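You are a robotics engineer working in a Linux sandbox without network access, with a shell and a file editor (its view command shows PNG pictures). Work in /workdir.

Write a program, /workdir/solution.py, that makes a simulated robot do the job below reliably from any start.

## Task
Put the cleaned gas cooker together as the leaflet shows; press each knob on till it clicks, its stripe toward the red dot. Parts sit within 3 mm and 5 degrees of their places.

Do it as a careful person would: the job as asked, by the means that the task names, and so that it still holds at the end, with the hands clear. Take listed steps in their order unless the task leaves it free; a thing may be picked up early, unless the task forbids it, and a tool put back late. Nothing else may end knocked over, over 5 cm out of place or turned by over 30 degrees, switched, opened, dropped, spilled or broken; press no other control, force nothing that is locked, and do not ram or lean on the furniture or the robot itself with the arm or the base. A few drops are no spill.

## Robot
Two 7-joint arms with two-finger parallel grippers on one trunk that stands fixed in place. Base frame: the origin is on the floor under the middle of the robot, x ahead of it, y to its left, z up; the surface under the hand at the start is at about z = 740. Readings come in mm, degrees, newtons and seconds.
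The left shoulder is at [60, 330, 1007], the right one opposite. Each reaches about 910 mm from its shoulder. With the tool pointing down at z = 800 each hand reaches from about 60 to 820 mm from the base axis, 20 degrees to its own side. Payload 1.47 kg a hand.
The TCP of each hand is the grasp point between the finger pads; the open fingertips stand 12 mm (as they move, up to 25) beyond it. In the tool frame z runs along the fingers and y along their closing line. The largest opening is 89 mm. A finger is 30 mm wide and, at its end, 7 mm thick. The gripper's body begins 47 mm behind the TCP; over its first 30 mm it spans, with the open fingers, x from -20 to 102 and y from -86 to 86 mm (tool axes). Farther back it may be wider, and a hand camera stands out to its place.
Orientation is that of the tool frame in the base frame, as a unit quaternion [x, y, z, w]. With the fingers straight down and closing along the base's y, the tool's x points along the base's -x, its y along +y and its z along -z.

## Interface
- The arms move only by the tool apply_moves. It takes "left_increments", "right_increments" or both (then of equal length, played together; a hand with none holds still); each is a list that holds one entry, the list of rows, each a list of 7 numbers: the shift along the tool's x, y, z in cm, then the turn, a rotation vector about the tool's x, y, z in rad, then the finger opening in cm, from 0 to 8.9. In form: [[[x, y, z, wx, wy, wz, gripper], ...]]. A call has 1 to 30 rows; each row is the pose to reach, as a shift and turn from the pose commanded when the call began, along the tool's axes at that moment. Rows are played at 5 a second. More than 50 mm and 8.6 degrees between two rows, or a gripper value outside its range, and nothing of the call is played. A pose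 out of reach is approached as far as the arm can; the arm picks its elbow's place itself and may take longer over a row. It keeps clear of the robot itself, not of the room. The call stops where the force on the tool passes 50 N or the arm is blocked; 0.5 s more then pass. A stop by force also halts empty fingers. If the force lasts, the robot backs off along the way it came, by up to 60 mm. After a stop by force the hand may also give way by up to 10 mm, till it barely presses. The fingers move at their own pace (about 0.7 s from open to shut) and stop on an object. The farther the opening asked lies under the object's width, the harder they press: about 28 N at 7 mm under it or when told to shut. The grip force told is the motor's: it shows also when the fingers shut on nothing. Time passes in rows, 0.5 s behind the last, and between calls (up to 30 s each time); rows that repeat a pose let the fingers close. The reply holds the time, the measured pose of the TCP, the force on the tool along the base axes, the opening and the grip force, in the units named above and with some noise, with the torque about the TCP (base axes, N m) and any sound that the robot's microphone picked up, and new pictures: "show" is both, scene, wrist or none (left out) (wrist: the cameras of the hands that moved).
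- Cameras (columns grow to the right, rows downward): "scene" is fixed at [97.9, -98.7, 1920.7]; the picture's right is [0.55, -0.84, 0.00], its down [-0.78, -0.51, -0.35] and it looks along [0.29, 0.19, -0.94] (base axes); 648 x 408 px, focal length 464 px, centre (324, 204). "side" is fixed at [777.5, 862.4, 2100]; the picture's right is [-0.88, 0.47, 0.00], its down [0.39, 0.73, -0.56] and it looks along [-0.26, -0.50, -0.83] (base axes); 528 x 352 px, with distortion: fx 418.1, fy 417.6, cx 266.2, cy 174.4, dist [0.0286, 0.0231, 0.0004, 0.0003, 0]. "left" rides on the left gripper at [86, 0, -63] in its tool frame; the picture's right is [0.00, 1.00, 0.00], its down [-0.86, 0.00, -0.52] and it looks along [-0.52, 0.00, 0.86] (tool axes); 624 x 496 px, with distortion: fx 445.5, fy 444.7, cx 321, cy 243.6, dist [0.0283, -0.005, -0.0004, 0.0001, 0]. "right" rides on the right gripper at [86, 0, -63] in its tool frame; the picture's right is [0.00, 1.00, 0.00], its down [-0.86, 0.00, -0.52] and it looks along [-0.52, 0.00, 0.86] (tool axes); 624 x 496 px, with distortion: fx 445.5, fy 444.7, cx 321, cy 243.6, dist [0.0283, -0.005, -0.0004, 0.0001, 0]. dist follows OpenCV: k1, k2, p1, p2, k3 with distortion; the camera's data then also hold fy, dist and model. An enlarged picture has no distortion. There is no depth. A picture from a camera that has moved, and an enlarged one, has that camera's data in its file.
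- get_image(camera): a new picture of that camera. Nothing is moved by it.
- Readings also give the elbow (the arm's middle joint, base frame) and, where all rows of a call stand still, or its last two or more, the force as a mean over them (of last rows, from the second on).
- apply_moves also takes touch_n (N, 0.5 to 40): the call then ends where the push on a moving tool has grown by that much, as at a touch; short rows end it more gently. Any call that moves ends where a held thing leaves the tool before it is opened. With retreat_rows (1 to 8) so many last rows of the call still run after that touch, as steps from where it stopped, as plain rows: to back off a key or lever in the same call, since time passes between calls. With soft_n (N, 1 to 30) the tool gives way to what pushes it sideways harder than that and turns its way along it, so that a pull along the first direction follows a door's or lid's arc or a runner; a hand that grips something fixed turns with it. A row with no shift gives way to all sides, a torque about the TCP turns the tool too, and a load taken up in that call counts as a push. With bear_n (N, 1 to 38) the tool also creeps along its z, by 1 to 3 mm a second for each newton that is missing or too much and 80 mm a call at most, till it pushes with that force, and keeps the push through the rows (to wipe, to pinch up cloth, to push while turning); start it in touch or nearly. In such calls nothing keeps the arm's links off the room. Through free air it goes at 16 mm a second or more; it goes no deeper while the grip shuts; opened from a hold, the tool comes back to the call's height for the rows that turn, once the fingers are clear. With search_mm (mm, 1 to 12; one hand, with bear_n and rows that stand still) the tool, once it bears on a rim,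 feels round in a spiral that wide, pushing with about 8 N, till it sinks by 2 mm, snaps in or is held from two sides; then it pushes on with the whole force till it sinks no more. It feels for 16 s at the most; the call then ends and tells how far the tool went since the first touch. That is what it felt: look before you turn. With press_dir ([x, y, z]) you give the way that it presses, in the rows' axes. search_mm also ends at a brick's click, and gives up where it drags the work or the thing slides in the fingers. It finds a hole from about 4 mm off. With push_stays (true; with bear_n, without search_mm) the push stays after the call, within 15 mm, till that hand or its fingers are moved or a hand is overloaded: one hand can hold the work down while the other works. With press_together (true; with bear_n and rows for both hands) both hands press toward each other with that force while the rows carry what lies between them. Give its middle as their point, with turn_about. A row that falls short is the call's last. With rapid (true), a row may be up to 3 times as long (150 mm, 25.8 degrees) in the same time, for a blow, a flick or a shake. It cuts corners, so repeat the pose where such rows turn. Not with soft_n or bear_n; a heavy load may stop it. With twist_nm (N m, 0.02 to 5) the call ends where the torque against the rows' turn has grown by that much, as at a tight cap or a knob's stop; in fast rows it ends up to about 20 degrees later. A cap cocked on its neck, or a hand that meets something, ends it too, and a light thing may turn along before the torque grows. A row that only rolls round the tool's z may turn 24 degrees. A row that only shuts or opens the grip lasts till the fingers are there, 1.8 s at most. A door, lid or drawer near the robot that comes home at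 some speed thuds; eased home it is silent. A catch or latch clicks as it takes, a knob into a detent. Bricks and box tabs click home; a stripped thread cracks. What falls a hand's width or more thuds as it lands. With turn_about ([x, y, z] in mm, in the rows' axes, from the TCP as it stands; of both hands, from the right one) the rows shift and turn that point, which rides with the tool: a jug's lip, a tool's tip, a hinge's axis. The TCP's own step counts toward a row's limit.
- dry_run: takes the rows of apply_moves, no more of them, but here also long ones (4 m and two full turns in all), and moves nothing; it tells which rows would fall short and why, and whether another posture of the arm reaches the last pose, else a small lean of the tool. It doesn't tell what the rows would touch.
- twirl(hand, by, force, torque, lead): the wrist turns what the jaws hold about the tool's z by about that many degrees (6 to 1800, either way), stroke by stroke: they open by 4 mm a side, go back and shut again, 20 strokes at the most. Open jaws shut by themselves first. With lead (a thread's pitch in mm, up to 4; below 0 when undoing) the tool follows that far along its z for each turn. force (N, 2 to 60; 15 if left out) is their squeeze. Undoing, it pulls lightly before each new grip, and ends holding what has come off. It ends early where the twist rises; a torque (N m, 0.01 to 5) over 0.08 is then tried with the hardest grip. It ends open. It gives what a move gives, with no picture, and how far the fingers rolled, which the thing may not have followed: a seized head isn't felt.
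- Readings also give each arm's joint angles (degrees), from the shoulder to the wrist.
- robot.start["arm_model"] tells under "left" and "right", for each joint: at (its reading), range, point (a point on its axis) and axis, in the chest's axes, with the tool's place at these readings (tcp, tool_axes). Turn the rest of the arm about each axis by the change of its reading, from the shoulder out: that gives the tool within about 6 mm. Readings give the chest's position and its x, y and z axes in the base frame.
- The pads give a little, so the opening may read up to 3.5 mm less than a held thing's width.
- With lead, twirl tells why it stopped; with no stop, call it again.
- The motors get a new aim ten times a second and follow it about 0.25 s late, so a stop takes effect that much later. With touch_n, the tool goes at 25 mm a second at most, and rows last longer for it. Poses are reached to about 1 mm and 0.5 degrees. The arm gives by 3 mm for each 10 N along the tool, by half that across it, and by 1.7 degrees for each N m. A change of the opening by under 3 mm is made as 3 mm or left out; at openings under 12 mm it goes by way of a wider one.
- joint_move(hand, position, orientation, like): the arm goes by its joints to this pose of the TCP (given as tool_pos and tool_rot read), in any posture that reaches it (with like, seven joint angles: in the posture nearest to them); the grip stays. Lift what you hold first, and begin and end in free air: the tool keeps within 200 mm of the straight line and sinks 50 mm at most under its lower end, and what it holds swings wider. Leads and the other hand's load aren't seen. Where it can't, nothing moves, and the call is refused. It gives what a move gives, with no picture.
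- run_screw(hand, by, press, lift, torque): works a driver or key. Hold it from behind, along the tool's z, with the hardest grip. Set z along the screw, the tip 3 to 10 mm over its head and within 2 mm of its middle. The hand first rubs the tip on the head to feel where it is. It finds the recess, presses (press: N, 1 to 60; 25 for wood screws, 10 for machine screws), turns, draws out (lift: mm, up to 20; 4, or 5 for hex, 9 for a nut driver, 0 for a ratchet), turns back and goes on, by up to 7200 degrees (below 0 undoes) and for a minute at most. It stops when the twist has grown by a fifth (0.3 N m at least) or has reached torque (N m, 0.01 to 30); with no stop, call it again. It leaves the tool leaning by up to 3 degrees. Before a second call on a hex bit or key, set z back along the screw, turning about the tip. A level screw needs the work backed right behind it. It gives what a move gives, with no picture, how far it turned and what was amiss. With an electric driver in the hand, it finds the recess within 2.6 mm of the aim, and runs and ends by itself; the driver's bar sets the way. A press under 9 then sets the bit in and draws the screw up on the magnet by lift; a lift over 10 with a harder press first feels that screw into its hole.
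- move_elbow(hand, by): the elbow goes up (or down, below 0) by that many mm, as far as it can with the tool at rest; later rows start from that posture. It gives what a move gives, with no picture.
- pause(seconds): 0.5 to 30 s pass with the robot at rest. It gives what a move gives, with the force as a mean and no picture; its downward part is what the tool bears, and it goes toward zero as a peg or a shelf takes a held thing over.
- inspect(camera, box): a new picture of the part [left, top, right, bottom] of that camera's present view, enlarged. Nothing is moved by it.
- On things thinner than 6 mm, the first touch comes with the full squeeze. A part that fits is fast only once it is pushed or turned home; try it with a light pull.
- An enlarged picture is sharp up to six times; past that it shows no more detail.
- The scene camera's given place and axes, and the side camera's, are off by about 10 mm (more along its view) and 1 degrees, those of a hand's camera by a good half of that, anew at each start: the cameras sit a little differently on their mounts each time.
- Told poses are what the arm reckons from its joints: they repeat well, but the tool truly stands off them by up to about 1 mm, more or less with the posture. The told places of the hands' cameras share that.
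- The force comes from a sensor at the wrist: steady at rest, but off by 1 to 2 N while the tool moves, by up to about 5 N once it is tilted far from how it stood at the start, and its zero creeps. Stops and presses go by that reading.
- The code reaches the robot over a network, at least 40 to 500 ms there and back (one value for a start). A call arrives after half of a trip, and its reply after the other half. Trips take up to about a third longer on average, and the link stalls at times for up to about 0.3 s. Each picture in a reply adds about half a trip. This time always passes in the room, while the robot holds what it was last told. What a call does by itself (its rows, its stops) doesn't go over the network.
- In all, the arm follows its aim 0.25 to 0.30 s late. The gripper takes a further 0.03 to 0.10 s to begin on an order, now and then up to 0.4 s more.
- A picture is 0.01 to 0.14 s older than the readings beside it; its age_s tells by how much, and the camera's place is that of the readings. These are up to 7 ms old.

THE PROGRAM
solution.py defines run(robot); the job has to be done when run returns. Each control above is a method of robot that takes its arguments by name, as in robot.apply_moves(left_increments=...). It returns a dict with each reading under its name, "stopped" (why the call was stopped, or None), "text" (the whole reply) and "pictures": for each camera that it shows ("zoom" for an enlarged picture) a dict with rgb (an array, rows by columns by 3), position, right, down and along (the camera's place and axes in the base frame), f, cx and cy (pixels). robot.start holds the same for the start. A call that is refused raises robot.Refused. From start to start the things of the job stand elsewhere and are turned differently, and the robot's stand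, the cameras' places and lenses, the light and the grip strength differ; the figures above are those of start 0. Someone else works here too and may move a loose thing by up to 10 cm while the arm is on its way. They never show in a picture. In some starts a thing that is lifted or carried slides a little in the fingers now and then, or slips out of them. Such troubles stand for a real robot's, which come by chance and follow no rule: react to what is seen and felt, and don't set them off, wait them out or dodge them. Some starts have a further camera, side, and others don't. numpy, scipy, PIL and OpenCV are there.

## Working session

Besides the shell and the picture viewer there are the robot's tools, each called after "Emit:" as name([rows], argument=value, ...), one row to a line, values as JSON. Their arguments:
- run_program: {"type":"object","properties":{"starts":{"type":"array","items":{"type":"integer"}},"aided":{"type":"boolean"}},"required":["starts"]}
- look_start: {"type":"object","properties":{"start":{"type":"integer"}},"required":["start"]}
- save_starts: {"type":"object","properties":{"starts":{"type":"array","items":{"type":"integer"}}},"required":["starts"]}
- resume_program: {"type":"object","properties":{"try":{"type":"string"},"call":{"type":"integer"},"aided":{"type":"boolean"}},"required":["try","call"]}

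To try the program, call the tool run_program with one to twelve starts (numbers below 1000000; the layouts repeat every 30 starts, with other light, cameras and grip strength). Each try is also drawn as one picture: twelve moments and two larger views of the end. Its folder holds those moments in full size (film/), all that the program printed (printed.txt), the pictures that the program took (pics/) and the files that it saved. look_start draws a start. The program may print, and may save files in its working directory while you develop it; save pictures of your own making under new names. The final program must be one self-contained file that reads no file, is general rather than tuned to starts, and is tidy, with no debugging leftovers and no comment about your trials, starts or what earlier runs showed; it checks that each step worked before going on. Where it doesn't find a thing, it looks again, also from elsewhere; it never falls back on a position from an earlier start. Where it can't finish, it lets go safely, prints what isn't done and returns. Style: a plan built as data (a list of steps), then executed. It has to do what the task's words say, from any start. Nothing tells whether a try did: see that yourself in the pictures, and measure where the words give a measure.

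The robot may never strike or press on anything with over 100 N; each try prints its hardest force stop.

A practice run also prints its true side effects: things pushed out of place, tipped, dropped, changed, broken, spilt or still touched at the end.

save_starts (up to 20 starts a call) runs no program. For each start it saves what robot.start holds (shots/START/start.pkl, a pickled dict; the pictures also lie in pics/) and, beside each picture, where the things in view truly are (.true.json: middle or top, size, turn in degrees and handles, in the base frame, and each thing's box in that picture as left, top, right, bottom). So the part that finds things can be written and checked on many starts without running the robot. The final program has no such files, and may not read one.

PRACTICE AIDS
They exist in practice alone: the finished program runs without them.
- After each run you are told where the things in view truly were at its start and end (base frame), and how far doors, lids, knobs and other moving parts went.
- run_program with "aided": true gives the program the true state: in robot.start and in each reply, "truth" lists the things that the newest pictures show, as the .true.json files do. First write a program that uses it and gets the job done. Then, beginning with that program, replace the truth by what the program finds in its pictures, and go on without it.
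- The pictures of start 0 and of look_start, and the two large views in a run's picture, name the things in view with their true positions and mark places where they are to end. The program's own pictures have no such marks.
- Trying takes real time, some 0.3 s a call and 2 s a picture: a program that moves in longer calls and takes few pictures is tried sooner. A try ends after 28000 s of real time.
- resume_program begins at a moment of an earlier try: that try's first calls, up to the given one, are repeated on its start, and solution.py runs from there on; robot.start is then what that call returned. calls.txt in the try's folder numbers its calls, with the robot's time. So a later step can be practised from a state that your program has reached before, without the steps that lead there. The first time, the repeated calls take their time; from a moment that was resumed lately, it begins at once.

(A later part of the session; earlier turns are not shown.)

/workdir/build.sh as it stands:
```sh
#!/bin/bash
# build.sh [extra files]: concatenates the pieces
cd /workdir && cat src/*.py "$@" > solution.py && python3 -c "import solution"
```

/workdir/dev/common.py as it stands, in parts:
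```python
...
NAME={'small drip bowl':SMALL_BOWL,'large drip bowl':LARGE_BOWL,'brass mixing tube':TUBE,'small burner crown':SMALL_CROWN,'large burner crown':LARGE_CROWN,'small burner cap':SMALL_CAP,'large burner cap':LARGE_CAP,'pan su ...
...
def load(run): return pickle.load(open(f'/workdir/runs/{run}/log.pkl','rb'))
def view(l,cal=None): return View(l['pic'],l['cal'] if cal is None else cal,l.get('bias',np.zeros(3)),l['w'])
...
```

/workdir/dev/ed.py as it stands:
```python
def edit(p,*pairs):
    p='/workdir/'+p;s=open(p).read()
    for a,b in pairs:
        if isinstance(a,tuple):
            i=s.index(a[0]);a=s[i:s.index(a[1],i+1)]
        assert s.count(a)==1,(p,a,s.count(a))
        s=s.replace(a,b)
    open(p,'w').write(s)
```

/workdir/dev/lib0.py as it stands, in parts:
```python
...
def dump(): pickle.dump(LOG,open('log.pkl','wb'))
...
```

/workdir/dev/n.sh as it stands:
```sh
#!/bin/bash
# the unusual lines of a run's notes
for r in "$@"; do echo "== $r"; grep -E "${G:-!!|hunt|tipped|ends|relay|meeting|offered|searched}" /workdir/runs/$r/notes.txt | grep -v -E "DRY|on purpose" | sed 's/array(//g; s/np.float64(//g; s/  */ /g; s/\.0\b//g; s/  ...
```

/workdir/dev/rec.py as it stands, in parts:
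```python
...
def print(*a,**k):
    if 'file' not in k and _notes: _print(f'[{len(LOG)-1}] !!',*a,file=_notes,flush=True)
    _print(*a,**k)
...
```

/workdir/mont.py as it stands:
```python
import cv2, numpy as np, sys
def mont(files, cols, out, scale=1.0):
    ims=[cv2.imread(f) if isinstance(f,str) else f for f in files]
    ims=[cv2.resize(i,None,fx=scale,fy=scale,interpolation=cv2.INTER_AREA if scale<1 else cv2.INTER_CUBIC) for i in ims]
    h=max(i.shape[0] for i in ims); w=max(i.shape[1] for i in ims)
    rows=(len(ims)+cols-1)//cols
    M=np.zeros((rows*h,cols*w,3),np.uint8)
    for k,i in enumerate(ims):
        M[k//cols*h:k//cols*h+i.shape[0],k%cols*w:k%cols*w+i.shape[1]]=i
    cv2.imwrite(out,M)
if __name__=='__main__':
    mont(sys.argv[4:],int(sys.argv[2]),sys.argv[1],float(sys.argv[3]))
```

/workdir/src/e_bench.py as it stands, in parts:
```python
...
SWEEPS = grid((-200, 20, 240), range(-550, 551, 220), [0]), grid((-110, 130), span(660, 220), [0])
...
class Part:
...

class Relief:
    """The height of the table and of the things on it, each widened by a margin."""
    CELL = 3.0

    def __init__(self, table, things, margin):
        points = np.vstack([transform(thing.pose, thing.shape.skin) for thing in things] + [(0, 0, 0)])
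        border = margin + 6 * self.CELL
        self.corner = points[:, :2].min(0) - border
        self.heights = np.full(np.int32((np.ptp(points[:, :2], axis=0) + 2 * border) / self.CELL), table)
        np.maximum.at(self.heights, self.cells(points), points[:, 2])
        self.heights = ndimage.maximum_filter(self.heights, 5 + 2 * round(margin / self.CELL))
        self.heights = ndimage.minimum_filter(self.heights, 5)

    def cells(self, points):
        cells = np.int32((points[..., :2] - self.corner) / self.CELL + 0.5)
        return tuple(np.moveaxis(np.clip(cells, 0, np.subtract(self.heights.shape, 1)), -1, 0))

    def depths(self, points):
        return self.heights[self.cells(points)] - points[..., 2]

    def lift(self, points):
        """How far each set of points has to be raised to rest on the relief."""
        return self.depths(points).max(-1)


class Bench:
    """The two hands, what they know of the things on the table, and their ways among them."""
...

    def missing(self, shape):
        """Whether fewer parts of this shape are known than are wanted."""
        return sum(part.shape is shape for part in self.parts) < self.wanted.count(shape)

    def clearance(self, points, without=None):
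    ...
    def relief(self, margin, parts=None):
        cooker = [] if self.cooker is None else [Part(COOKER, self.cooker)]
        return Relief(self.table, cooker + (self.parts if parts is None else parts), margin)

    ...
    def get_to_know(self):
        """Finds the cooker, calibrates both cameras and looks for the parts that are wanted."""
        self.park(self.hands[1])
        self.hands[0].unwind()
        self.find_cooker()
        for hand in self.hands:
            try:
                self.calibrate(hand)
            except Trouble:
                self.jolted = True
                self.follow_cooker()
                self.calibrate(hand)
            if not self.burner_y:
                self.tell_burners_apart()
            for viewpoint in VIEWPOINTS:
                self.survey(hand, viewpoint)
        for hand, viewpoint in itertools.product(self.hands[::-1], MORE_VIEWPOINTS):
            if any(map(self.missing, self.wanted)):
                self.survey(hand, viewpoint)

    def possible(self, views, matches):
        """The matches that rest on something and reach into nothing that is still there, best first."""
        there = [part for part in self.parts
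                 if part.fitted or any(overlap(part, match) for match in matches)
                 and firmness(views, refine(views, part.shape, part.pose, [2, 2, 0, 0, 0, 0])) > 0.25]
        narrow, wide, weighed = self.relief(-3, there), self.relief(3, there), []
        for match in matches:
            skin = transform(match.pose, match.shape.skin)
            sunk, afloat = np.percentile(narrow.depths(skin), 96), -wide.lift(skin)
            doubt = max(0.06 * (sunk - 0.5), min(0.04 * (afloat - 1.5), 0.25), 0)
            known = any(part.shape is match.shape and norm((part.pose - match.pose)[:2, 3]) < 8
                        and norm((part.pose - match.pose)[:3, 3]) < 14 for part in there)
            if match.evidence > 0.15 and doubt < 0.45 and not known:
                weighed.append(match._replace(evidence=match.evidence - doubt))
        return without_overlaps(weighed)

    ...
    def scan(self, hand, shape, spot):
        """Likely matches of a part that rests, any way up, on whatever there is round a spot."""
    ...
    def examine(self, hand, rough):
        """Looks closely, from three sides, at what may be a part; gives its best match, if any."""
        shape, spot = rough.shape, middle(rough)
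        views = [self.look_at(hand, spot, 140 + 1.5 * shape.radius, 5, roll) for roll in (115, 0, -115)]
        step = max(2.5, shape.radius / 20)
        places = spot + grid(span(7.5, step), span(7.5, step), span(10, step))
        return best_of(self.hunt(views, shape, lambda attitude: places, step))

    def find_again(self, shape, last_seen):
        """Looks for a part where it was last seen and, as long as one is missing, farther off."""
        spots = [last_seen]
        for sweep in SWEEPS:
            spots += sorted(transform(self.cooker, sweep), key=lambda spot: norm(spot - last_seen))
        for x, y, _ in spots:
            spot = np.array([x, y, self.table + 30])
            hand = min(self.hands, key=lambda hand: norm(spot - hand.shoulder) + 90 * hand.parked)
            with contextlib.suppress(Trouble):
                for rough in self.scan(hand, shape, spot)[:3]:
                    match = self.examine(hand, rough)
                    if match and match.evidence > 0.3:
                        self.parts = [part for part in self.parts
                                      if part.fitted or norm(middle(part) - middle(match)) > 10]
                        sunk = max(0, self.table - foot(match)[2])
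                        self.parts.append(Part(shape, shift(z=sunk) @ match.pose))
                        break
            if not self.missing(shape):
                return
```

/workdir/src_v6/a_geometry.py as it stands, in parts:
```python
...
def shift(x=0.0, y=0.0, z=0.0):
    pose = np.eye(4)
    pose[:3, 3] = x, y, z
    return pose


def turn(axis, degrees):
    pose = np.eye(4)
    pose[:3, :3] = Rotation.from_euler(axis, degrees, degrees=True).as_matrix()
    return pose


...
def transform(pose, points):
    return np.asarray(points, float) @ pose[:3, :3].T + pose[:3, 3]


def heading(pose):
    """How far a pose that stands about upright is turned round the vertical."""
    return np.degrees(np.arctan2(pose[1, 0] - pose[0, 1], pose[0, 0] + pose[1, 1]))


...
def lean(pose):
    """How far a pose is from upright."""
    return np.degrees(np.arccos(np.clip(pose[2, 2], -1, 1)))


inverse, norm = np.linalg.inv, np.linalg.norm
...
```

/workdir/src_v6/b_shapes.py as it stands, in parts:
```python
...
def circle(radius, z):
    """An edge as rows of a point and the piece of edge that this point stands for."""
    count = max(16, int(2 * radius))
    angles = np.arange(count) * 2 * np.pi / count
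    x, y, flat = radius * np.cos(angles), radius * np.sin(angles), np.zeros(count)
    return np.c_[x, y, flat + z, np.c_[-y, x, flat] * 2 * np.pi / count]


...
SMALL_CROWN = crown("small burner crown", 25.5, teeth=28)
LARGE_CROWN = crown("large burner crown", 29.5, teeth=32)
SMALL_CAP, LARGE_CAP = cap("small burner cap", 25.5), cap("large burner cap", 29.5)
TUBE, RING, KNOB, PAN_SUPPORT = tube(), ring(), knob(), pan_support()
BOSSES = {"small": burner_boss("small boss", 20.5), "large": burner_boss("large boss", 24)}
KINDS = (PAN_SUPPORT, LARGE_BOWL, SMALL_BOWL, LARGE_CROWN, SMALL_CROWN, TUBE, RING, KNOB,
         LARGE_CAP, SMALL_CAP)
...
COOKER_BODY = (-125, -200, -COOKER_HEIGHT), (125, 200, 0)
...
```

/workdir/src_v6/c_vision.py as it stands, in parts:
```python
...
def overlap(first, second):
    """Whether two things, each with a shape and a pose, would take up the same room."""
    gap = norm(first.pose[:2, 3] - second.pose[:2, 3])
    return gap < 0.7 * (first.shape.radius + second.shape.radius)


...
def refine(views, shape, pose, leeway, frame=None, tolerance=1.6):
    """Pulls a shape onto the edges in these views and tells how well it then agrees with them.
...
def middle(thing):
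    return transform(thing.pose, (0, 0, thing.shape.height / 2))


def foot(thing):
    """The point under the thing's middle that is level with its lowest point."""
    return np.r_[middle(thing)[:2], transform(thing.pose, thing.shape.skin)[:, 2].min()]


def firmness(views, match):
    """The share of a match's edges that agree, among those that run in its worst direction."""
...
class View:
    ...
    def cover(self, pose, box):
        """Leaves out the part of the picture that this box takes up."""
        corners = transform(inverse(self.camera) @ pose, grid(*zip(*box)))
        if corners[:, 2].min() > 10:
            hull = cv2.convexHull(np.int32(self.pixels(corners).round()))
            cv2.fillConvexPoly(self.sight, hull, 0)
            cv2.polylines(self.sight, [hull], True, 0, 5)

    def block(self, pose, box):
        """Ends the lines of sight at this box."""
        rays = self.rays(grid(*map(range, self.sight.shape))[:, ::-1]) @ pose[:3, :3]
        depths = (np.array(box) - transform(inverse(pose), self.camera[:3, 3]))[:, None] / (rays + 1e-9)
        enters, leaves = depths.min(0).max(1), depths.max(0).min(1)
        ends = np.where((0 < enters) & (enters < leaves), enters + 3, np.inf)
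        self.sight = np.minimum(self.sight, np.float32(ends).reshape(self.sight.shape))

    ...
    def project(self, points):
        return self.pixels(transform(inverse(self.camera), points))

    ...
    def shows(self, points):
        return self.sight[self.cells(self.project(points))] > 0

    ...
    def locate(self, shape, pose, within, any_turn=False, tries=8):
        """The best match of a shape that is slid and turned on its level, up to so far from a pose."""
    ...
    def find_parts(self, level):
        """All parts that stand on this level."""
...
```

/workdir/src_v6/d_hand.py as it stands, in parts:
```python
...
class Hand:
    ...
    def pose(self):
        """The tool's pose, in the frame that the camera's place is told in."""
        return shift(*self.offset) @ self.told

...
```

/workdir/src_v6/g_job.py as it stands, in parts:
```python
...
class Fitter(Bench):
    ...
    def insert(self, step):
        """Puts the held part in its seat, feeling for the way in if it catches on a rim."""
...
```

```bash
cd /workdir/dev; cat > t30.py <<'E'
from common import *
S=pickle.load(open('surveys.pkl','rb'))
R=[]
for s in S:
    v=view(s['l']);v.block(s['cooker'],COOKER_BODY);v.cover(s['cooker'],COOKER_BODY)
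    for name,spot in s['truth']:
        sh=NAME[name]
        if sh in (SMALL_CAP,LARGE_CAP) and v.shows(spot[None]+(0,0,8))[0]:
            row=[]
            for c in (sh,LARGE_CAP if sh is SMALL_CAP else SMALL_CAP):
                m=v.locate(c,shift(*spot),4.5,tries=3)
                r=c.radius;cs=[]
                for a,b in ((2,2),(1.5,2.5),(2.5,3)):
                    d,l=(v.brightness[v.cells(v.project(transform(m.pose,circle(r+x,z)[:,:3])))] for x,z in ((-a,12),(b,9.5)))
                    n=min(len(d),len(l));d=np.sort(d);l=np.sort(l)
                    cs.append((l.mean()-d.mean())/(l.mean()+d.mean()+1))
                row+=[m.share,m.evidence,m.seen,*cs]
            R.append((s['run'],s['i'],sh is SMALL_CAP,*row))
pickle.dump(R,open('caps.pkl','wb'))
E
time python3 t30.py; python3 - <<'E'
import pickle,numpy as np
np.set_printoptions(precision=2,suppress=True,linewidth=200)
R=pickle.load(open('/workdir/dev/caps.pkl','rb'));A=np.array([r[2:] for r in R],float)
ok=(A[:,3]>0.85)&(A[:,9]>0.85)&(np.maximum(A[:,1],A[:,7])>0.42);A=A[ok];R=[r for r,o in zip(R,ok) if o]
print(len(A))
for small in (1,0):
    B=A[A[:,0]==small]
    print('small' if small else 'large',len(B))
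    for nm,j in (('share',1),('evid',2),('c1',4),('c2',5),('c3',6)):
        print(' ',nm,'right',np.percentile(B[:,j],[0,2,10,50]),'wrong',np.percentile(B[:,j+6],[50,90,98,100]),'margin',np.percentile(B[:,j]-B[:,j+6],[0,2,10,50]))
for r,a in zip(R,A):
    if a[2]-a[8]<15: print(r[:2],a)
E
```

```text
162
small 82
  share right [0.53 0.54 0.58 0.71] wrong [0.44 0.52 0.56 0.6 ] margin [-0.07  0.06  0.13  0.28]
  evid right [ 67.6   69.82  79.28 114.33] wrong [53.65 75.09 87.27 98.27] margin [-30.67   4.48  24.56  61.11]
  c1 right [-0.03  0.02  0.13  0.24] wrong [0.13 0.15 0.18 0.19] margin [-0.14 -0.09 -0.01  0.11]
  c2 right [-0.02  0.03  0.13  0.24] wrong [0.12 0.14 0.17 0.18] margin [-0.1  -0.09 -0.    0.12]
  c3 right [-0.01  0.06  0.15  0.27] wrong [0.17 0.2  0.23 0.24] margin [-0.14 -0.11 -0.03  0.1 ]
large 80
  share right [0.48 0.5  0.53 0.69] wrong [0.3  0.34 0.37 0.38] margin [0.17 0.2  0.27 0.4 ]
  evid right [ 65.65  68.58  77.13 124.59] wrong [12.71 21.13 29.56 31.48] margin [ 51.44  58.49  77.09 113.13]
  c1 right [-0.07  0.08  0.15  0.25] wrong [0.14 0.2  0.28 0.42] margin [-0.23 -0.17 -0.04  0.11]
  c2 right [-0.02  0.06  0.16  0.25] wrong [0.15 0.21 0.27 0.37] margin [-0.21 -0.16 -0.03  0.11]
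  c3 right [-0.05  0.17  0.23  0.3 ] wrong [0.17 0.26 0.31 0.43] margin [-0.2  -0.12  0.    0.13]
('021_start48', 25) [ 1.    0.63 93.34  1.    0.2   0.19  0.25  0.54 81.78  1.    0.14  0.13  0.19]
('024_start66', 20) [ 1.    0.62 92.02  1.    0.24  0.25  0.28  0.53 77.51  1.    0.13  0.13  0.19]
('033_start104', 38) [ 1.    0.63 92.66  1.    0.15  0.12  0.22  0.53 78.78  1.    0.13  0.13  0.17]
('033_start105', 38) [ 1.    0.53 67.6   1.    0.07  0.04  0.12  0.6  98.27  1.    0.12  0.13  0.15]
('033_start105', 44) [ 1.    0.53 68.07  1.    0.24  0.19  0.32  0.52 75.13  1.    0.13  0.13  0.17]
real	1m10.328s
user	1m50.355s
sys	0m0.996s
```

```bash
cd /workdir; python3 - <<'E'
import sys; sys.path.insert(0,'dev')
from ed import edit
edit('src/e_bench.py',
("""    def missing(self, shape):
        \"\"\"Whether fewer parts of this shape are known than are wanted.\"\"\"
        return sum(part.shape is shape for part in self.parts) < self.wanted.count(shape)
""","""    def shortage(self, shape):
        \"\"\"How many more parts of this shape are wanted than are known.\"\"\"
        return self.wanted.count(shape) - sum(part.shape is shape for part in self.parts)
"""),
("if any(map(self.missing, self.wanted)):","if max(map(self.shortage, self.wanted)) > 0:"),
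("if not self.missing(shape):","if self.shortage(shape) <= 0:"),
("""        there = [part for part in self.parts
                 if part.fitted or any(overlap(part, match) for match in matches)
                 and firmness(views, refine(views, part.shape, part.pose, [2, 2, 0, 0, 0, 0])) > 0.25]
""","""        there = [part for part in self.parts if part.fitted or holds_its_place(views, part, matches)]
"""),
("""        spots = [last_seen]
        for sweep in SWEEPS:""","""        doubtful = [part for part in self.parts if not part.fitted and self.shortage(part.shape) < 0]
        spots = [last_seen, *map(middle, doubtful)]
        for sweep in SWEEPS:"""),
("""class Relief:""","""def holds_its_place(views, part, matches):
    \"\"\"Whether a known part that matches lay claim to is there, and isn't rather one of their kind.\"\"\"
    if not any(overlap(part, match) for match in matches):
        return False
    rivals = [match.evidence for match in matches
              if match.shape is not part.shape and norm(middle(match) - middle(part)) < 10]
    return firmness(views, refine(views, part.shape, part.pose, [2, 2, 0, 0, 0, 0])) > max([0.25, *rivals])


class Relief:"""))
E
grep -n 'missing' src/*.py dev/{rec,ghost,wall,inject,short,mock}.py
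cat > dev/t31.py <<'E'
from common import *
L=load('033_start105');SH={s.name:s for s in (*KINDS,*BOSSES.values())}
def note_hunt(*a): pass
def note(*a): pass
for i in (121,124,156,159,104,164,88,93):
    h=L[i]['hunt'];b=Bench.__new__(Bench);b.cooker=h['cooker'];b.parts=[Part(SH[n],p,fitted=f) for n,p,f in h['parts']];b.hands=[None,None]
    vs=[view(l) for l in L[i-h['n']+1:i+1]]
    for v in vs: v.block(b.cooker,COOKER_BODY)
    it=iter(vs);b.look_at=lambda *a:next(it)
    if h['within']=='scan': ms=b.scan(None,SMALL_CAP,h['spot'])
    else: ms=[b.examine(None,Part(SMALL_CAP,shift(*h['spot'])@shift(z=-SMALL_CAP.height/2)))]
    near=[(p.shape.name,round(firmness(vs,refine(vs,p.shape,p.pose,[2,2,0,0,0,0])),2)) for p in b.parts if norm(middle(p)-h['spot'])<90]
    print(i,h['within'],h['spot'].round(),[(middle(m).round(),round(lean(m.pose)),round(m.evidence,2)) for m in ms if m],near)
E
cd dev; python3 t31.py
```

```text
src/e_bench.py:398:        """Looks for a part where it was last seen and, as long as one is missing, farther off."""Traceback (most recent call last):
  File "/workdir/dev/t31.py", line 10, in <module>
    if h['within']=='scan': ms=b.scan(None,SMALL_CAP,h['spot'])
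                               ~~~~~~^^^^^^^^^^^^^^^^^^^^^^^^^^
  File "/workdir/src/e_bench.py", line 387, in scan
    return self.hunt(views, shape, resting_places, step)
           ~~~~~~~~~^^^^^^^^^^^^^^^^^^^^^^^^^^^^^^^^^^^^
  File "/workdir/src/e_bench.py", line 372, in hunt
    note_hunt(views, shape, self, likely)
    ^^^^^^^^^
NameError: name 'note_hunt' is not defined
```

```bash
cd /workdir/dev; cat > t32.py <<'E'
from common import *
import collections
S=pickle.load(open('surveys.pkl','rb'))
C=collections.Counter();bad=[];out=[]
for s in S[int(sys.argv[1])::2]:
    v=view(s['l']);v.block(s['cooker'],COOKER_BODY);v.cover(s['cooker'],COOKER_BODY);s['l']=None
    for m in v.find_parts(s['cooker'][2,3]-62):
        d,name=min((norm(spot[:2]-m.pose[:2,3]),name) for name,spot in s['truth'])
        out.append((s['run'],s['i'],m.shape.name,NAME[name].name,d,m.share,m.evidence,m.pose[:2,3]))
pickle.dump(out,open(f'conf{sys.argv[1]}.pkl','wb'))
E
export OMP_NUM_THREADS=1 OPENBLAS_NUM_THREADS=1; time (python3 t32.py 0 & python3 t32.py 1; wait); python3 - <<'E'
import pickle,numpy as np
O=pickle.load(open('conf0.pkl','rb'))+pickle.load(open('conf1.pkl','rb'))
print(len(O))
for o in sorted(O,key=lambda o:o[:2]):
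    if o[2]!=o[3] or o[4]>8: print(o[:4],round(o[4]),round(o[5],2),round(o[6]),o[7].round())
E
```

```text
Still running in the background as job /tmp/bash_jobs.1000/07eaf55605c4 (pid 9791).
```

```bash
cd /workdir/dev; sed -i 's/^def note_hunt(\*a): pass/import common;common.note_hunt=lambda *a:None/' t31.py; python3 t31.py
```

```text
121 scan [ 254. -451.  770.] [(array([ 296., -396.,  747.]), 3, np.float64(0.5))] [('large burner cap', np.float64(0.41))]
124 examine [ 288. -399.  765.] [(array([ 296., -396.,  750.]), 8, np.float64(0.49))] [('large burner cap', np.float64(0.38))]
156 scan [ 344. -341.  770.] [(array([ 296., -396.,  748.]), 1, np.float64(0.47))] [('large burner cap', np.float64(0.3))]
159 examine [ 301. -386.  773.] [(array([ 292., -384.,  775.]), 70, np.float64(0.29))] [('large burner cap', np.float64(0.35))]
104 examine [415. 435. 766.] [(array([411., 428., 760.]), 14, np.float64(-0.01))] [('large burner cap', np.float64(0.52))]
164 examine [402. 444. 778.] [(array([404., 443., 773.]), 61, np.float64(0.26))] [('large burner cap', np.float64(0.51))]
88 examine [269. 306. 762.] [(array([269., 313., 756.]), 159, np.float64(0.04))] [('knob ring', np.float64(0.62))]
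93 examine [243. -22. 761.] [(array([238., -23., 755.]), 1, np.float64(0.23))] [('knob ring', np.float64(0.62)), ('knob', np.float64(0.52))]
```

```bash
cat /tmp/bash_jobs.1000/07eaf55605c4/std*; ps aux | grep t32 | head -3; free -m
```

```text
agent    10037  0.0  0.0   4320  2680 ?        S    20:31   0:00 grep t32
               total        used        free      shared  buff/cache   available
Mem:            3984        1353        2468          13         409        2631
Swap:              0           0           0
```

```bash
cd /workdir; python3 - <<'E'
import sys; sys.path.insert(0,'dev')
from ed import edit
edit('src/e_bench.py',
("""                        sunk = max(0, self.table - foot(match)[2])
                        self.parts.append(Part(shape, shift(z=sunk) @ match.pose))
""","""                        self.parts.append(Part(shape, self.at_rest(match)))
"""),
("""    def find_again(self, shape, last_seen):""","""    def at_rest(self, match):
        \"\"\"A match's pose: above the table, and upright if it leans a little with nothing to lean on.\"\"\"
        ground = self.relief(3).under(transform(match.pose, match.shape.skin))
        if lean(match.pose) < 15 and np.ptp(ground) < 1 and foot(match)[2] < ground.max() + 3:
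            return shift(*middle(match)[:2], ground.max()) @ turn("z", heading(match.pose))
        return shift(z=max(0, self.table - foot(match)[2])) @ match.pose

    def find_again(self, shape, last_seen):"""),
("""    def depths(self, points):
        return self.heights[self.cells(points)] - points[..., 2]
""","""    def under(self, points):
        return self.heights[self.cells(points)]

    def depths(self, points):
        return self.under(points) - points[..., 2]
"""),
("""    return firmness(views, refine(views, part.shape, part.pose, [2, 2, 0, 0, 0, 0])) > max([0.25, *rivals])
""","""    own = refine(views, part.shape, part.pose, [2, 2, 0, 0, 0, 0])
    return firmness(views, own) > max([0.25, *rivals])
"""))
E
awk 'length>105' src/*.py | grep -v note
```

```text
(no output)
```

```bash
cat /tmp/bash_jobs.1000/07eaf55605c4/stdout | cut -c1-150 | head -70
```

```text
1457
('020_start18', 20, 'knob ring', 'large drip bowl') 4 0.51 111 [ 452. -237.]
('020_start18', 21, 'knob ring', 'large drip bowl') 5 0.48 96 [ 457. -235.]
('020_start30', 19, 'knob ring', 'large drip bowl') 3 0.44 79 [ 421. -258.]
('020_start32', 19, 'knob ring', 'large drip bowl') 2 0.46 89 [ 404. -265.]
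('020_start33', 9, 'knob', 'small drip bowl') 3 0.46 41 [492. 352.]
('020_start33', 19, 'knob ring', 'large drip bowl') 2 0.47 94 [ 541. -253.]
('021_start37', 9, 'knob', 'small drip bowl') 3 0.42 31 [411. 398.]
('021_start37', 19, 'knob ring', 'large drip bowl') 1 0.42 73 [ 387. -214.]
('021_start38', 19, 'knob ring', 'large drip bowl') 2 0.49 101 [ 508. -211.]
('021_start40', 19, 'small burner cap', 'large drip bowl') 2 0.65 98 [ 527. -283.]
('021_start40', 20, 'knob ring', 'large drip bowl') 4 0.47 92 [ 528. -287.]
('021_start48', 21, 'knob ring', 'large drip bowl') 2 0.44 79 [ 454. -235.]
('024_start60', 19, 'knob ring', 'large drip bowl') 3 0.49 88 [ 420. -260.]
('024_start61', 19, 'knob ring', 'large drip bowl') 2 0.45 85 [ 465. -197.]
('024_start62', 19, 'knob ring', 'large drip bowl') 1 0.43 75 [ 402. -266.]
('024_start63', 19, 'knob ring', 'large drip bowl') 2 0.47 95 [ 542. -252.]
('025_start5', 20, 'pan support', 'pan support') 9 0.51 355 [ 626. -377.]
('025_start9', 22, 'knob ring', 'large drip bowl') 1 0.5 105 [ 359. -152.]
('027_start3', 9, 'pan support', 'pan support') 9 0.47 366 [703. 370.]
('027_start3', 19, 'knob ring', 'large drip bowl') 2 0.47 91 [ 543. -253.]
('027_start4', 10, 'pan support', 'pan support') 8 0.47 442 [673. 506.]
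('028_start68', 19, 'knob ring', 'large drip bowl') 2 0.46 90 [ 508. -212.]
('028_start73', 19, 'large burner cap', 'knob ring') 0 0.45 55 [ 415. -169.]
('030_start90', 19, 'knob ring', 'large drip bowl') 2 0.49 100 [ 421. -260.]
('030_start91', 19, 'large burner cap', 'knob ring') 1 0.44 52 [413. -13.]
('030_start92', 19, 'knob ring', 'large drip bowl') 2 0.49 103 [ 404. -264.]
('030_start93', 19, 'knob ring', 'large drip bowl') 2 0.49 99 [ 541. -253.]
('031_start9', 22, 'knob ring', 'large drip bowl') 2 0.47 93 [ 360. -151.]
('032_start101', 19, 'knob ring', 'large drip bowl') 2 0.48 98 [ 379. -187.]
('032_start103', 19, 'knob ring', 'large drip bowl') 1 0.48 97 [ 494. -358.]
('032_start98', 19, 'knob ring', 'large drip bowl') 2 0.46 90 [ 508. -210.]
('033_start105', 37, 'knob ring', 'large drip bowl') 2 0.53 105 [ 387. -197.]
('033_start105', 38, 'large burner cap', 'small burner cap') 1 0.59 97 [ 296. -395.]
('033_start105', 39, 'knob ring', 'large drip bowl') 2 0.52 112 [ 389. -200.]
('033_start105', 44, 'large burner cap', 'small burner cap') 1 0.52 75 [ 295. -395.]
```

```bash
cd /workdir; rm dev/surveys.pkl; cat > dev/mislabel.py <<'E'

_gtk3=Bench.get_to_know
def _gtk4(self):
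    _gtk3(self)
    k=int(round(self.cooker[0,3]/50)+round(self.cooker[1,3]/50))%3
    maps=[{SMALL_CAP:LARGE_CAP,LARGE_CAP:SMALL_CAP},{SMALL_CROWN:LARGE_CROWN,LARGE_CAP:SMALL_CAP},{SMALL_CAP:LARGE_CAP,LARGE_CROWN:SMALL_CROWN,RING:SMALL_CAP}][k]
    for p in self.parts:
        if p.shape in maps:
            print('mislabelled',p.shape.name,'as',maps[p.shape].name,p.pose[:2,3]);p.shape=maps.pop(p.shape)
Bench.get_to_know=_gtk4
E
./build.sh dev/rec.py dev/mislabel.py
```

```text
(no output)
```

Emit:
run_program(starts=[105,106,107,108], aided=true)

```text
start 105: the program ran to its end; ended at 1945 s after 650 calls; force stops 0; side effects: none; picture: runs/034_start105/film.png
truly, at the start (base frame, mm): small drip bowl middle [272.0, 449.0, 747.0], turned -94.0 degrees; brass mixing tube middle [550.0, 556.0, 756.0], turned 136.0 degrees; small burner crown middle [412.0, -379.0, 753.0], turned 98.0 degrees; small burner cap middle [297.0, -395.0, 748.0], turned -147.0 degrees; pan support middle [572.0, 426.0, 770.0], turned -6.0 degrees; chrome knob ring middle [270.0, 311.0, 744.0], turned 43.0 degrees; large drip bowl middle [388.0, -198.0, 747.0], turned -74.0 degrees; brass mixing tube middle [240.0, -101.0, 756.0], turned 4.0 degrees; large burner crown middle [294.0, 585.0, 753.0], turned 3.0 degrees; large burner cap middle [413.0, 434.0, 748.0], turned -178.0 degrees; pan support middle [692.0, -254.0, 770.0], turned -76.0 degrees; chrome knob ring middle [237.0, -24.0, 744.0], turned -5.0 degrees; gas knob middle [240.0, 161.0, 753.0], turned -89.0 degrees; gas knob middle [288.0, 42.0, 753.0], turned 29.0 degrees; two-ring gas cooker middle [455.0, 100.0, 782.0], turned -90.0 degrees
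truly, at the end (base frame, mm): small drip bowl middle [473.0, 199.0, 813.0], turned -119.0 degrees; brass mixing tube middle [473.0, 200.0, 824.0], turned 100.0 degrees; small burner crown middle [473.0, 200.0, 830.0], turned 153.0 degrees; small burner cap middle [297.0, -395.0, 748.0], turned -147.0 degrees; pan support middle [572.0, 426.0, 770.0], turned -6.0 degrees; chrome knob ring middle [278.0, 312.0, 744.0], turned 50.0 degrees; large drip bowl middle [474.0, 1.0, 813.0], turned -62.0 degrees; brass mixing tube middle [474.0, 0.0, 824.0], turned -8.0 degrees; large burner crown middle [473.0, 0.0, 830.0], turned -79.0 degrees; large burner cap middle [413.0, 434.0, 748.0], turned -178.0 degrees; pan support middle [692.0, -254.0, 770.0], turned -76.0 degrees; chrome knob ring middle [237.0, -24.0, 744.0], turned -5.0 degrees; gas knob middle [240.0, 161.0, 753.0], turned -89.0 degrees; gas knob middle [288.0, 42.0, 753.0], turned 29.0 degrees
mislabelled knob ring as small burner cap [269.9 310.2]
mislabelled large burner crown as small burner crown [294.1 584.9]
mislabelled small burner cap as large burner cap [ 296.4 -395.8]
small burner cap: it is not where it was seen
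small burner cap: it did not come between the fingers
small burner cap: it is not where it was seen
small burner cap: the left hand fell short of its goal
small burner cap: it is not where it was seen
small burner cap: it has been moved
small burner cap: it did not come between the fingers
small burner cap: it is not where it was seen
small burner cap: the other hand did not get hold of it
small burner cap: it is not where it was seen
small burner cap: it did not come between the fingers
small burner cap: it is not where it was seen
Not done: the small burner cap of the small burner
Not done: the large burner cap of the large burner
Not done: the pan support of the small burner
Not done: the pan support of the large burner
Not done: the knob ring of the large burner
Not done: the knob ring of the small burner
Not done: the knob of the small burner
Not done: the knob of the large burner
cpu 673 pictures 149

start 106: the program ran to its end; ended at 3221 s after 1131 calls; force stops 0; side effects: none; picture: runs/034_start106/film.png
truly, at the start (base frame, mm): small drip bowl middle [594.0, 337.0, 747.0], turned -165.0 degrees; brass mixing tube middle [459.0, 0.0, 756.0], turned 120.0 degrees; small burner crown middle [620.0, -394.0, 753.0], turned 105.0 degrees; small burner cap middle [467.0, -400.0, 748.0], turned -171.0 degrees; pan support middle [830.0, 394.0, 770.0], turned 178.0 degrees; chrome knob ring middle [539.0, 446.0, 744.0], turned -169.0 degrees; large drip bowl middle [503.0, -253.0, 747.0], turned -98.0 degrees; brass mixing tube middle [779.0, -183.0, 756.0], turned 129.0 degrees; large burner crown middle [535.0, 581.0, 753.0], turned 44.0 degrees; large burner cap middle [691.0, 489.0, 748.0], turned 172.0 degrees; pan support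 middle [819.0, -341.0, 770.0], turned -70.0 degrees; chrome knob ring middle [474.0, -116.0, 744.0], turned -157.0 degrees; gas knob middle [448.0, 180.0, 753.0], turned 46.0 degrees; gas knob middle [678.0, -202.0, 753.0], turned 8.0 degrees; two-ring gas cooker middle [655.0, 50.0, 782.0], turned -90.0 degrees
truly, at the end (base frame, mm): small drip bowl middle [673.0, 149.0, 813.0], turned -178.0 degrees; brass mixing tube middle [674.0, -50.0, 824.0], turned 108.0 degrees; small burner crown middle [673.0, 151.0, 830.0], turned 162.0 degrees; small burner cap middle [674.0, 150.0, 844.0], turned -3.0 degrees; pan support middle [674.0, 149.0, 832.0], turned 180.0 degrees; chrome knob ring middle [678.0, 108.0, 824.0], turned -145.0 degrees; large drip bowl middle [673.0, -49.0, 813.0], turned -74.0 degrees; brass mixing tube middle [673.0, 150.0, 824.0], turned 106.0 degrees; large burner crown middle [674.0, -51.0, 830.0], turned -23.0 degrees; large burner cap middle [673.0, -50.0, 844.0], turned 123.0 degrees; pan support middle [673.0, -50.0, 832.0], turned -90.0 degrees; chrome knob ring middle [561.0, -50.0, 806.0], turned -146.0 degrees; gas knob middle [448.0, 180.0, 753.0], turned 46.0 degrees; gas knob middle [678.0, -202.0, 753.0], turned 8.0 degrees
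mislabelled knob ring as small burner cap [538.5 444.8]
mislabelled large burner crown as small burner crown [534.9 579.7]
mislabelled small burner cap as large burner cap [ 467.  -400.5]
small burner cap: it may not sit right
small burner cap: it did not go into its place
small burner cap: it did not go into its place
small burner cap: it did not go into its place
small burner cap: it did not go into its place
knob ring: it was not found
Not done: the knob ring of the small burner
Not done: the knob of the small burner
Not done: the knob of the large burner
cpu 952 pictures 266

start 107: the program ran to its end; ended at 2911 s after 881 calls; force stops 0; side effects: none; picture: runs/034_start107/film.png
truly, at the start (base frame, mm): small drip bowl middle [524.0, 304.0, 747.0], turned -126.0 degrees; brass mixing tube middle [606.0, 509.0, 756.0], turned -50.0 degrees; small burner crown middle [610.0, -501.0, 753.0], turned 62.0 degrees; small burner cap middle [445.0, -477.0, 748.0], turned 55.0 degrees; pan support middle [709.0, 297.0, 770.0], turned 179.0 degrees; chrome knob ring middle [426.0, 104.0, 744.0], turned -159.0 degrees; large drip bowl middle [511.0, -323.0, 747.0], turned 171.0 degrees; brass mixing tube middle [400.0, -250.0, 756.0], turned 41.0 degrees; large burner crown middle [390.0, 310.0, 753.0], turned 67.0 degrees; large burner cap middle [437.0, 531.0, 748.0], turned 8.0 degrees; pan support middle [740.0, -341.0, 770.0], turned -107.0 degrees; chrome knob ring middle [424.0, -186.0, 744.0], turned 15.0 degrees; gas knob middle [412.0, 16.0, 753.0], turned -137.0 degrees; gas knob middle [427.0, -60.0, 753.0], turned -53.0 degrees; two-ring gas cooker middle [605.0, 0.0, 782.0], turned -90.0 degrees
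truly, at the end (base frame, mm): small drip bowl middle [623.0, 100.0, 813.0], turned -149.0 degrees; small burner crown middle [623.0, 100.0, 830.0], turned 116.0 degrees; small burner cap middle [624.0, 100.0, 844.0], turned 116.0 degrees; pan support middle [623.0, 100.0, 832.0], turned -180.0 degrees; chrome knob ring middle [510.0, 100.0, 806.0], turned -147.0 degrees; large drip bowl middle [624.0, -100.0, 813.0], turned -154.0 degrees; brass mixing tube middle [623.0, -100.0, 824.0], turned 53.0 degrees; large burner crown middle [624.0, -100.0, 830.0], turned 66.0 degrees; large burner cap middle [624.0, -100.0, 844.0], turned -52.0 degrees; pan support middle [624.0, -99.0, 832.0], turned -90.0 degrees; chrome knob ring middle [511.0, -100.0, 806.0], turned 3.0 degrees; gas knob middle [511.0, 100.0, 824.0], turned -90.0 degrees; gas knob middle [511.0, -100.0, 824.0], turned -90.0 degrees
mislabelled large burner cap as small burner cap [435.6 532.2]
mislabelled small burner cap as large burner cap [ 444.8 -476.8]
small burner cap: it is not where it was seen
cpu 1373 pictures 203

start 108: the program ran to its end; ended at 2132 s after 817 calls; force stops 0; side effects: none; picture: runs/034_start108/film.png
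truly, at the start (base frame, mm): small drip bowl middle [464.0, 399.0, 747.0], turned -16.0 degrees; brass mixing tube middle [315.0, 299.0, 756.0], turned -75.0 degrees; small burner crown middle [284.0, -427.0, 753.0], turned 101.0 degrees; small burner cap middle [456.0, -442.0, 748.0], turned 4.0 degrees; pan support middle [703.0, 412.0, 770.0], turned 131.0 degrees; chrome knob ring middle [279.0, 203.0, 744.0], turned -125.0 degrees; large drip bowl middle [452.0, -233.0, 747.0], turned -88.0 degrees; brass mixing tube middle [303.0, -178.0, 756.0], turned -72.0 degrees; large burner crown middle [548.0, 525.0, 753.0], turned -95.0 degrees; large burner cap middle [325.0, 481.0, 748.0], turned -134.0 degrees; pan support middle [632.0, -292.0, 770.0], turned -92.0 degrees; chrome knob ring middle [324.0, -73.0, 744.0], turned 150.0 degrees; gas knob middle [333.0, 62.0, 753.0], turned -114.0 degrees; gas knob middle [282.0, -1.0, 753.0], turned -19.0 degrees; two-ring gas cooker middle [505.0, 50.0, 782.0], turned -90.0 degrees; gas cooker leaflet middle [803.0, 37.0, 873.0], turned -88.0 degrees
truly, at the end (base frame, mm): small drip bowl middle [523.0, 149.0, 813.0], turned -52.0 degrees; brass mixing tube middle [523.0, 149.0, 824.0], turned -88.0 degrees; small burner crown middle [524.0, 150.0, 830.0], turned 179.0 degrees; small burner cap middle [524.0, 149.0, 844.0], turned 64.0 degrees; pan support middle [523.0, 150.0, 832.0], turned -180.0 degrees; chrome knob ring middle [410.0, -50.0, 806.0], turned -102.0 degrees; large drip bowl middle [524.0, -50.0, 813.0], turned -64.0 degrees; brass mixing tube middle [523.0, -50.0, 824.0], turned -72.0 degrees; large burner crown middle [523.0, -51.0, 830.0], turned -146.0 degrees; large burner cap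 middle [523.0, -51.0, 844.0], turned 166.0 degrees; pan support middle [522.0, -50.0, 832.0], turned -90.0 degrees; chrome knob ring middle [411.0, 151.0, 806.0], turned -156.0 degrees; gas knob middle [411.0, 150.0, 824.0], turned -90.0 degrees; gas knob middle [411.0, -50.0, 824.0], turned -90.0 degrees
mislabelled knob ring as small burner cap [322.8 -72.8]
mislabelled large burner crown as small burner crown [548.7 524. ]
mislabelled small burner cap as large burner cap [ 453.5 -441.8]
small burner cap: it has been moved
small burner cap: it has been moved
small burner cap: it did not come between the fingers
small burner cap: it has been moved
small burner cap: it did not come between the fingers
small burner cap: it has been moved
small burner cap: the other hand did not get hold of it
cpu 671 pictures 175
```

```bash
cd /workdir; G='!!|hunt.*examine|see small cap|gripped 4[0-9]|relay|tipped' W=170 dev/n.sh 034_start105 | grep -v 'Not done' | head -60; cat > dev/t33.py <<'E'
from common import *
import common;common.note_hunt=lambda *a:None
SH={s.name:s for s in (*KINDS,*BOSSES.values())}
for run in sys.argv[1:]:
  L=load(run)
  for i,l in enumerate(L):
    h=l.get('hunt')
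    if not h or h['within']!='examine': continue
    T=[(NAME[t['name']],np.array(t['centre'],float)) for t in l['truth'] or [] if t['name'] in NAME]
    if not T: continue
    kind,c=min(T,key=lambda t:norm(t[1]-h['spot']))
    if norm(c-h['spot'])>20 or c[2]>760: continue
    vs=[view(x) for x in L[i-h['n']+1:i+1]]
    for v in vs: v.block(h['cooker'],COOKER_BODY)
    res=[]
    for k in KINDS[3:]:
        best=-1
        for spin in ((0,) if k.period==0 else (0,k.period/2) if k is not KNOB else range(0,360,20)):
            m=refine(vs,k,shift(c[0],c[1],h['cooker'][2,3]-62)@turn('z',spin),[3,3,0,0,0,10*bool(k.period)],None,3)
            best=max(best,firmness(vs,m))
        res.append(f'{k.name[0]}{k.name.split()[-1]} {best:.2f}')
    print(run,i,'hunting',h['shape'],'| true',kind.name,'|',*res)
E
cd dev; python3 t33.py 034_start105 034_start108 034_start107
```

```text
== 034_start105
[21] !! mislabelled knob ring as small cap [269.9 310.2]
[21] !! mislabelled large crown as small burner crown [294.1 584.9]
[21] !! mislabelled small cap as large burner cap [ 296.4 -395.8]
[42] hunt large crown [473.9 197.8 834.1] examine [[465. 193. 829.] l134 e-0.14] truth [[294, 585, 753]]
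[45] hunt large crown [467.1 19.1 834.4] examine [[466. 12. 832.] l129 e-0.05] truth [[294, 585, 753]]
[50] hunt large crown [293.7 584.4 752.1] examine [[294. 585. 753.] l0 e0.82] truth [[294, 585, 753]]
[61] !! small cap: it is not where it was seen
[67] hunt small cap [271.3 309.8 748.3] examine [[271. 310. 749.] l178 e0.32] truth [[297, -395, 748]]
[67] tipped small cap left [271.4 309.6 756.4] 180
[69] gripped 45.2 [ 2.9 0.7 3.7 0.4 0.1 -0.4]
[69] !! small cap: it did not come between the fingers
[75] hunt small cap [271.6 318.8 748.7] examine [[277. 316. 746.] l180 e0.30] truth [[297, -395, 748]]
[75] tipped small cap left [276.9 315.6 755.5] 180
[77] !! small cap: it is not where it was seen
[83] hunt small cap [276.1 317.1 750.2] examine [[277. 317. 748.] l15 e0.32] truth [[297, -395, 748]]
[84] !! small cap: the left hand fell short of its goal
[87] !! small cap: it is not where it was seen
[93] hunt small cap [270.9 320. 750.5] examine [[278. 320. 747.] l173 e0.29] truth [[297, -395, 748]]
[96] hunt small cap [402. 423.2 765.2] examine [[407. 431. 764.] l155 e0.16] truth [[297, -395, 748]]
[101] hunt small cap [277.9 321.1 747.9] examine [[276. 316. 750.] l13 e0.39] truth [[297, -395, 748]]
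[103] !! small cap: it has been moved
[106] !! small cap: it did not come between the fingers
[112] hunt small cap [272.1 321.7 753.7] examine [[275. 319. 749.] l169 e0.31] truth [[297, -395, 748]]
[112] tipped small cap right [273.1 319.6 756.8] 150
[114] !! small cap: it is not where it was seen
[120] hunt small cap [275.2 320.3 747.9] examine [[275. 321. 748.] l178 e0.32] truth [[297, -395, 748]]
[120] tipped small cap left [274.8 320.6 755.6] 180
[122] gripped 47.6 [-1.6 -1.2 0.7 -0. 0.4 -0. ]
[124] !! small cap: the other hand did not get hold of it
[131] hunt small cap [276.5 309.4 748.9] examine [[277. 309. 749.] l171 e0.34] truth [[297, -395, 748]]
[131] tipped small cap right [276.6 310.4 756.8] 165
[132] !! small cap: it is not where it was seen
[138] hunt small cap [276.8 310. 751.2] examine [[277. 309. 749.] l12 e0.35] truth [[297, -395, 748]]
[140] !! small cap: it did not come between the fingers
[146] hunt small cap [274.6 312.6 750.5] examine [[279. 313. 746.] l176 e0.35] truth [[297, -395, 748]]
[146] tipped small cap left [278.9 313.5 755.5] 180
[148] !! small cap: it is not where it was seen
[148] !! cpu 673 pictures 149
034_start105 50 hunting large burner crown | true large burner crown | lcrown 0.81 scrown 0.13 mtube 0.01 kring 0.01 kknob 0.02 lcap 0.09 scap -0.09
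034_start105 67 hunting small burner cap | true knob ring | lcrown -0.00 scrown -0.00 mtube -0.03 kring 0.67 kknob 0.03 lcap 0.16 scap 0.23
034_start105 75 hunting small burner cap | true knob ring | lcrown 0.00 scrown 0.00 mtube -0.04 kring 0.65 kknob 0.04 lcap 0.17 scap 0.24
034_start105 83 hunting small burner cap | true knob ring | lcrown 0.01 scrown -0.00 mtube -0.02 kring 0.61 kknob 0.08 lcap 0.22 scap 0.31
034_start105 93 hunting small burner cap | true knob ring | lcrown -0.01 scrown -0.00 mtube -0.03 kring 0.65 kknob 0.06 lcap 0.14 scap 0.25
034_start105 101 hunting small burner cap | true knob ring | lcrown -0.01 scrown -0.02 mtube -0.01 kring 0.63 kknob 0.01 lcap 0.18 scap 0.30
034_start105 112 hunting small burner cap | true knob ring | lcrown -0.01 scrown -0.01 mtube -0.03 kring 0.65 kknob 0.03 lcap 0.18 scap 0.24
034_start105 120 hunting small burner cap | true knob ring | lcrown -0.01 scrown -0.00 mtube -0.05 kring 0.65 kknob 0.03 lcap 0.15 scap 0.29
034_start105 131 hunting small burner cap | true knob ring | lcrown 0.01 scrown -0.00 mtube -0.03 kring 0.64 kknob 0.09 lcap 0.24 scap 0.32
034_start105 138 hunting small burner cap | true knob ring | lcrown 0.01 scrown -0.02 mtube -0.02 kring 0.65 kknob 0.04 lcap 0.23 scap 0.28
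034_start105 146 hunting small burner cap | true knob ring | lcrown -0.01 scrown -0.02 mtube -0.02 kring 0.66 kknob 0.03 lcap 0.20 scap 0.30
034_start108 57 hunting large burner crown | true large burner crown | lcrown 0.79 scrown 0.14 mtube 0.03 kring -0.03 kknob 0.04 lcap 0.04 scap -0.11
034_start108 79 hunting small burner cap | true knob ring | lcrown 0.00 scrown -0.01 mtube -0.05 kring 0.59 kknob 0.04 lcap 0.12 scap 0.29
034_start108 90 hunting small burner cap | true knob ring | lcrown -0.02 scrown 0.02 mtube -0.05 kring 0.58 kknob 0.06 lcap 0.13 scap 0.31
034_start108 104 hunting small burner cap | true knob ring | lcrown -0.01 scrown -0.00 mtube -0.08 kring 0.55 kknob 0.05 lcap 0.14 scap 0.29
034_start108 109 hunting small burner cap | true large burner cap | lcrown 0.02 scrown -0.03 mtube 0.00 kring -0.03 kknob 0.02 lcap 0.48 scap 0.04
034_start108 114 hunting small burner cap | true small burner cap | lcrown 0.01 scrown 0.01 mtube -0.02 kring 0.13 kknob 0.02 lcap 0.24 scap 0.52
034_start108 158 hunting knob ring | true knob ring | lcrown -0.02 scrown -0.00 mtube -0.07 kring 0.53 kknob 0.06 lcap 0.16 scap 0.28
034_start107 54 hunting small burner cap | true large burner cap | lcrown 0.00 scrown -0.04 mtube -0.02 kring 0.02 kknob 0.01 lcap 0.58 scap 0.06
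034_start107 57 hunting small burner cap | true large burner cap | lcrown -0.01 scrown -0.01 mtube -0.05 kring 0.02 kknob 0.02 lcap 0.51 scap 0.10
034_start107 62 hunting small burner cap | true large burner cap | lcrown 0.01 scrown -0.02 mtube -0.02 kring 0.03 kknob -0.01 lcap 0.54 scap 0.08
034_start107 75 hunting small burner cap | true knob ring | lcrown -0.00 scrown 0.00 mtube -0.00 kring 0.52 kknob 0.02 lcap 0.26 scap 0.34
034_start107 92 hunting small burner cap | true knob ring | lcrown 0.00 scrown -0.01 mtube 0.02 kring 0.58 kknob 0.05 lcap 0.16 scap 0.34
034_start107 104 hunting small burner cap | true knob ring | lcrown -0.01 scrown 0.02 mtube -0.05 kring 0.57 kknob 0.06 lcap 0.18 scap 0.37
034_start107 113 hunting small burner cap | true small burner cap | lcrown 0.01 scrown 0.00 mtube -0.02 kring 0.13 kknob 0.05 lcap 0.26 scap 0.64
034_start107 137 hunting large burner cap | true knob ring | lcrown -0.00 scrown -0.01 mtube 0.02 kring 0.57 kknob 0.01 lcap 0.16 scap 0.34
034_start107 142 hunting large burner cap | true knob ring | lcrown -0.00 scrown 0.01 mtube -0.00 kring 0.57 kknob 0.02 lcap 0.21 scap 0.29
034_start107 169 hunting large burner cap | true large burner cap | lcrown 0.01 scrown -0.03 mtube -0.01 kring 0.01 kknob 0.02 lcap 0.54 scap 0.07
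```

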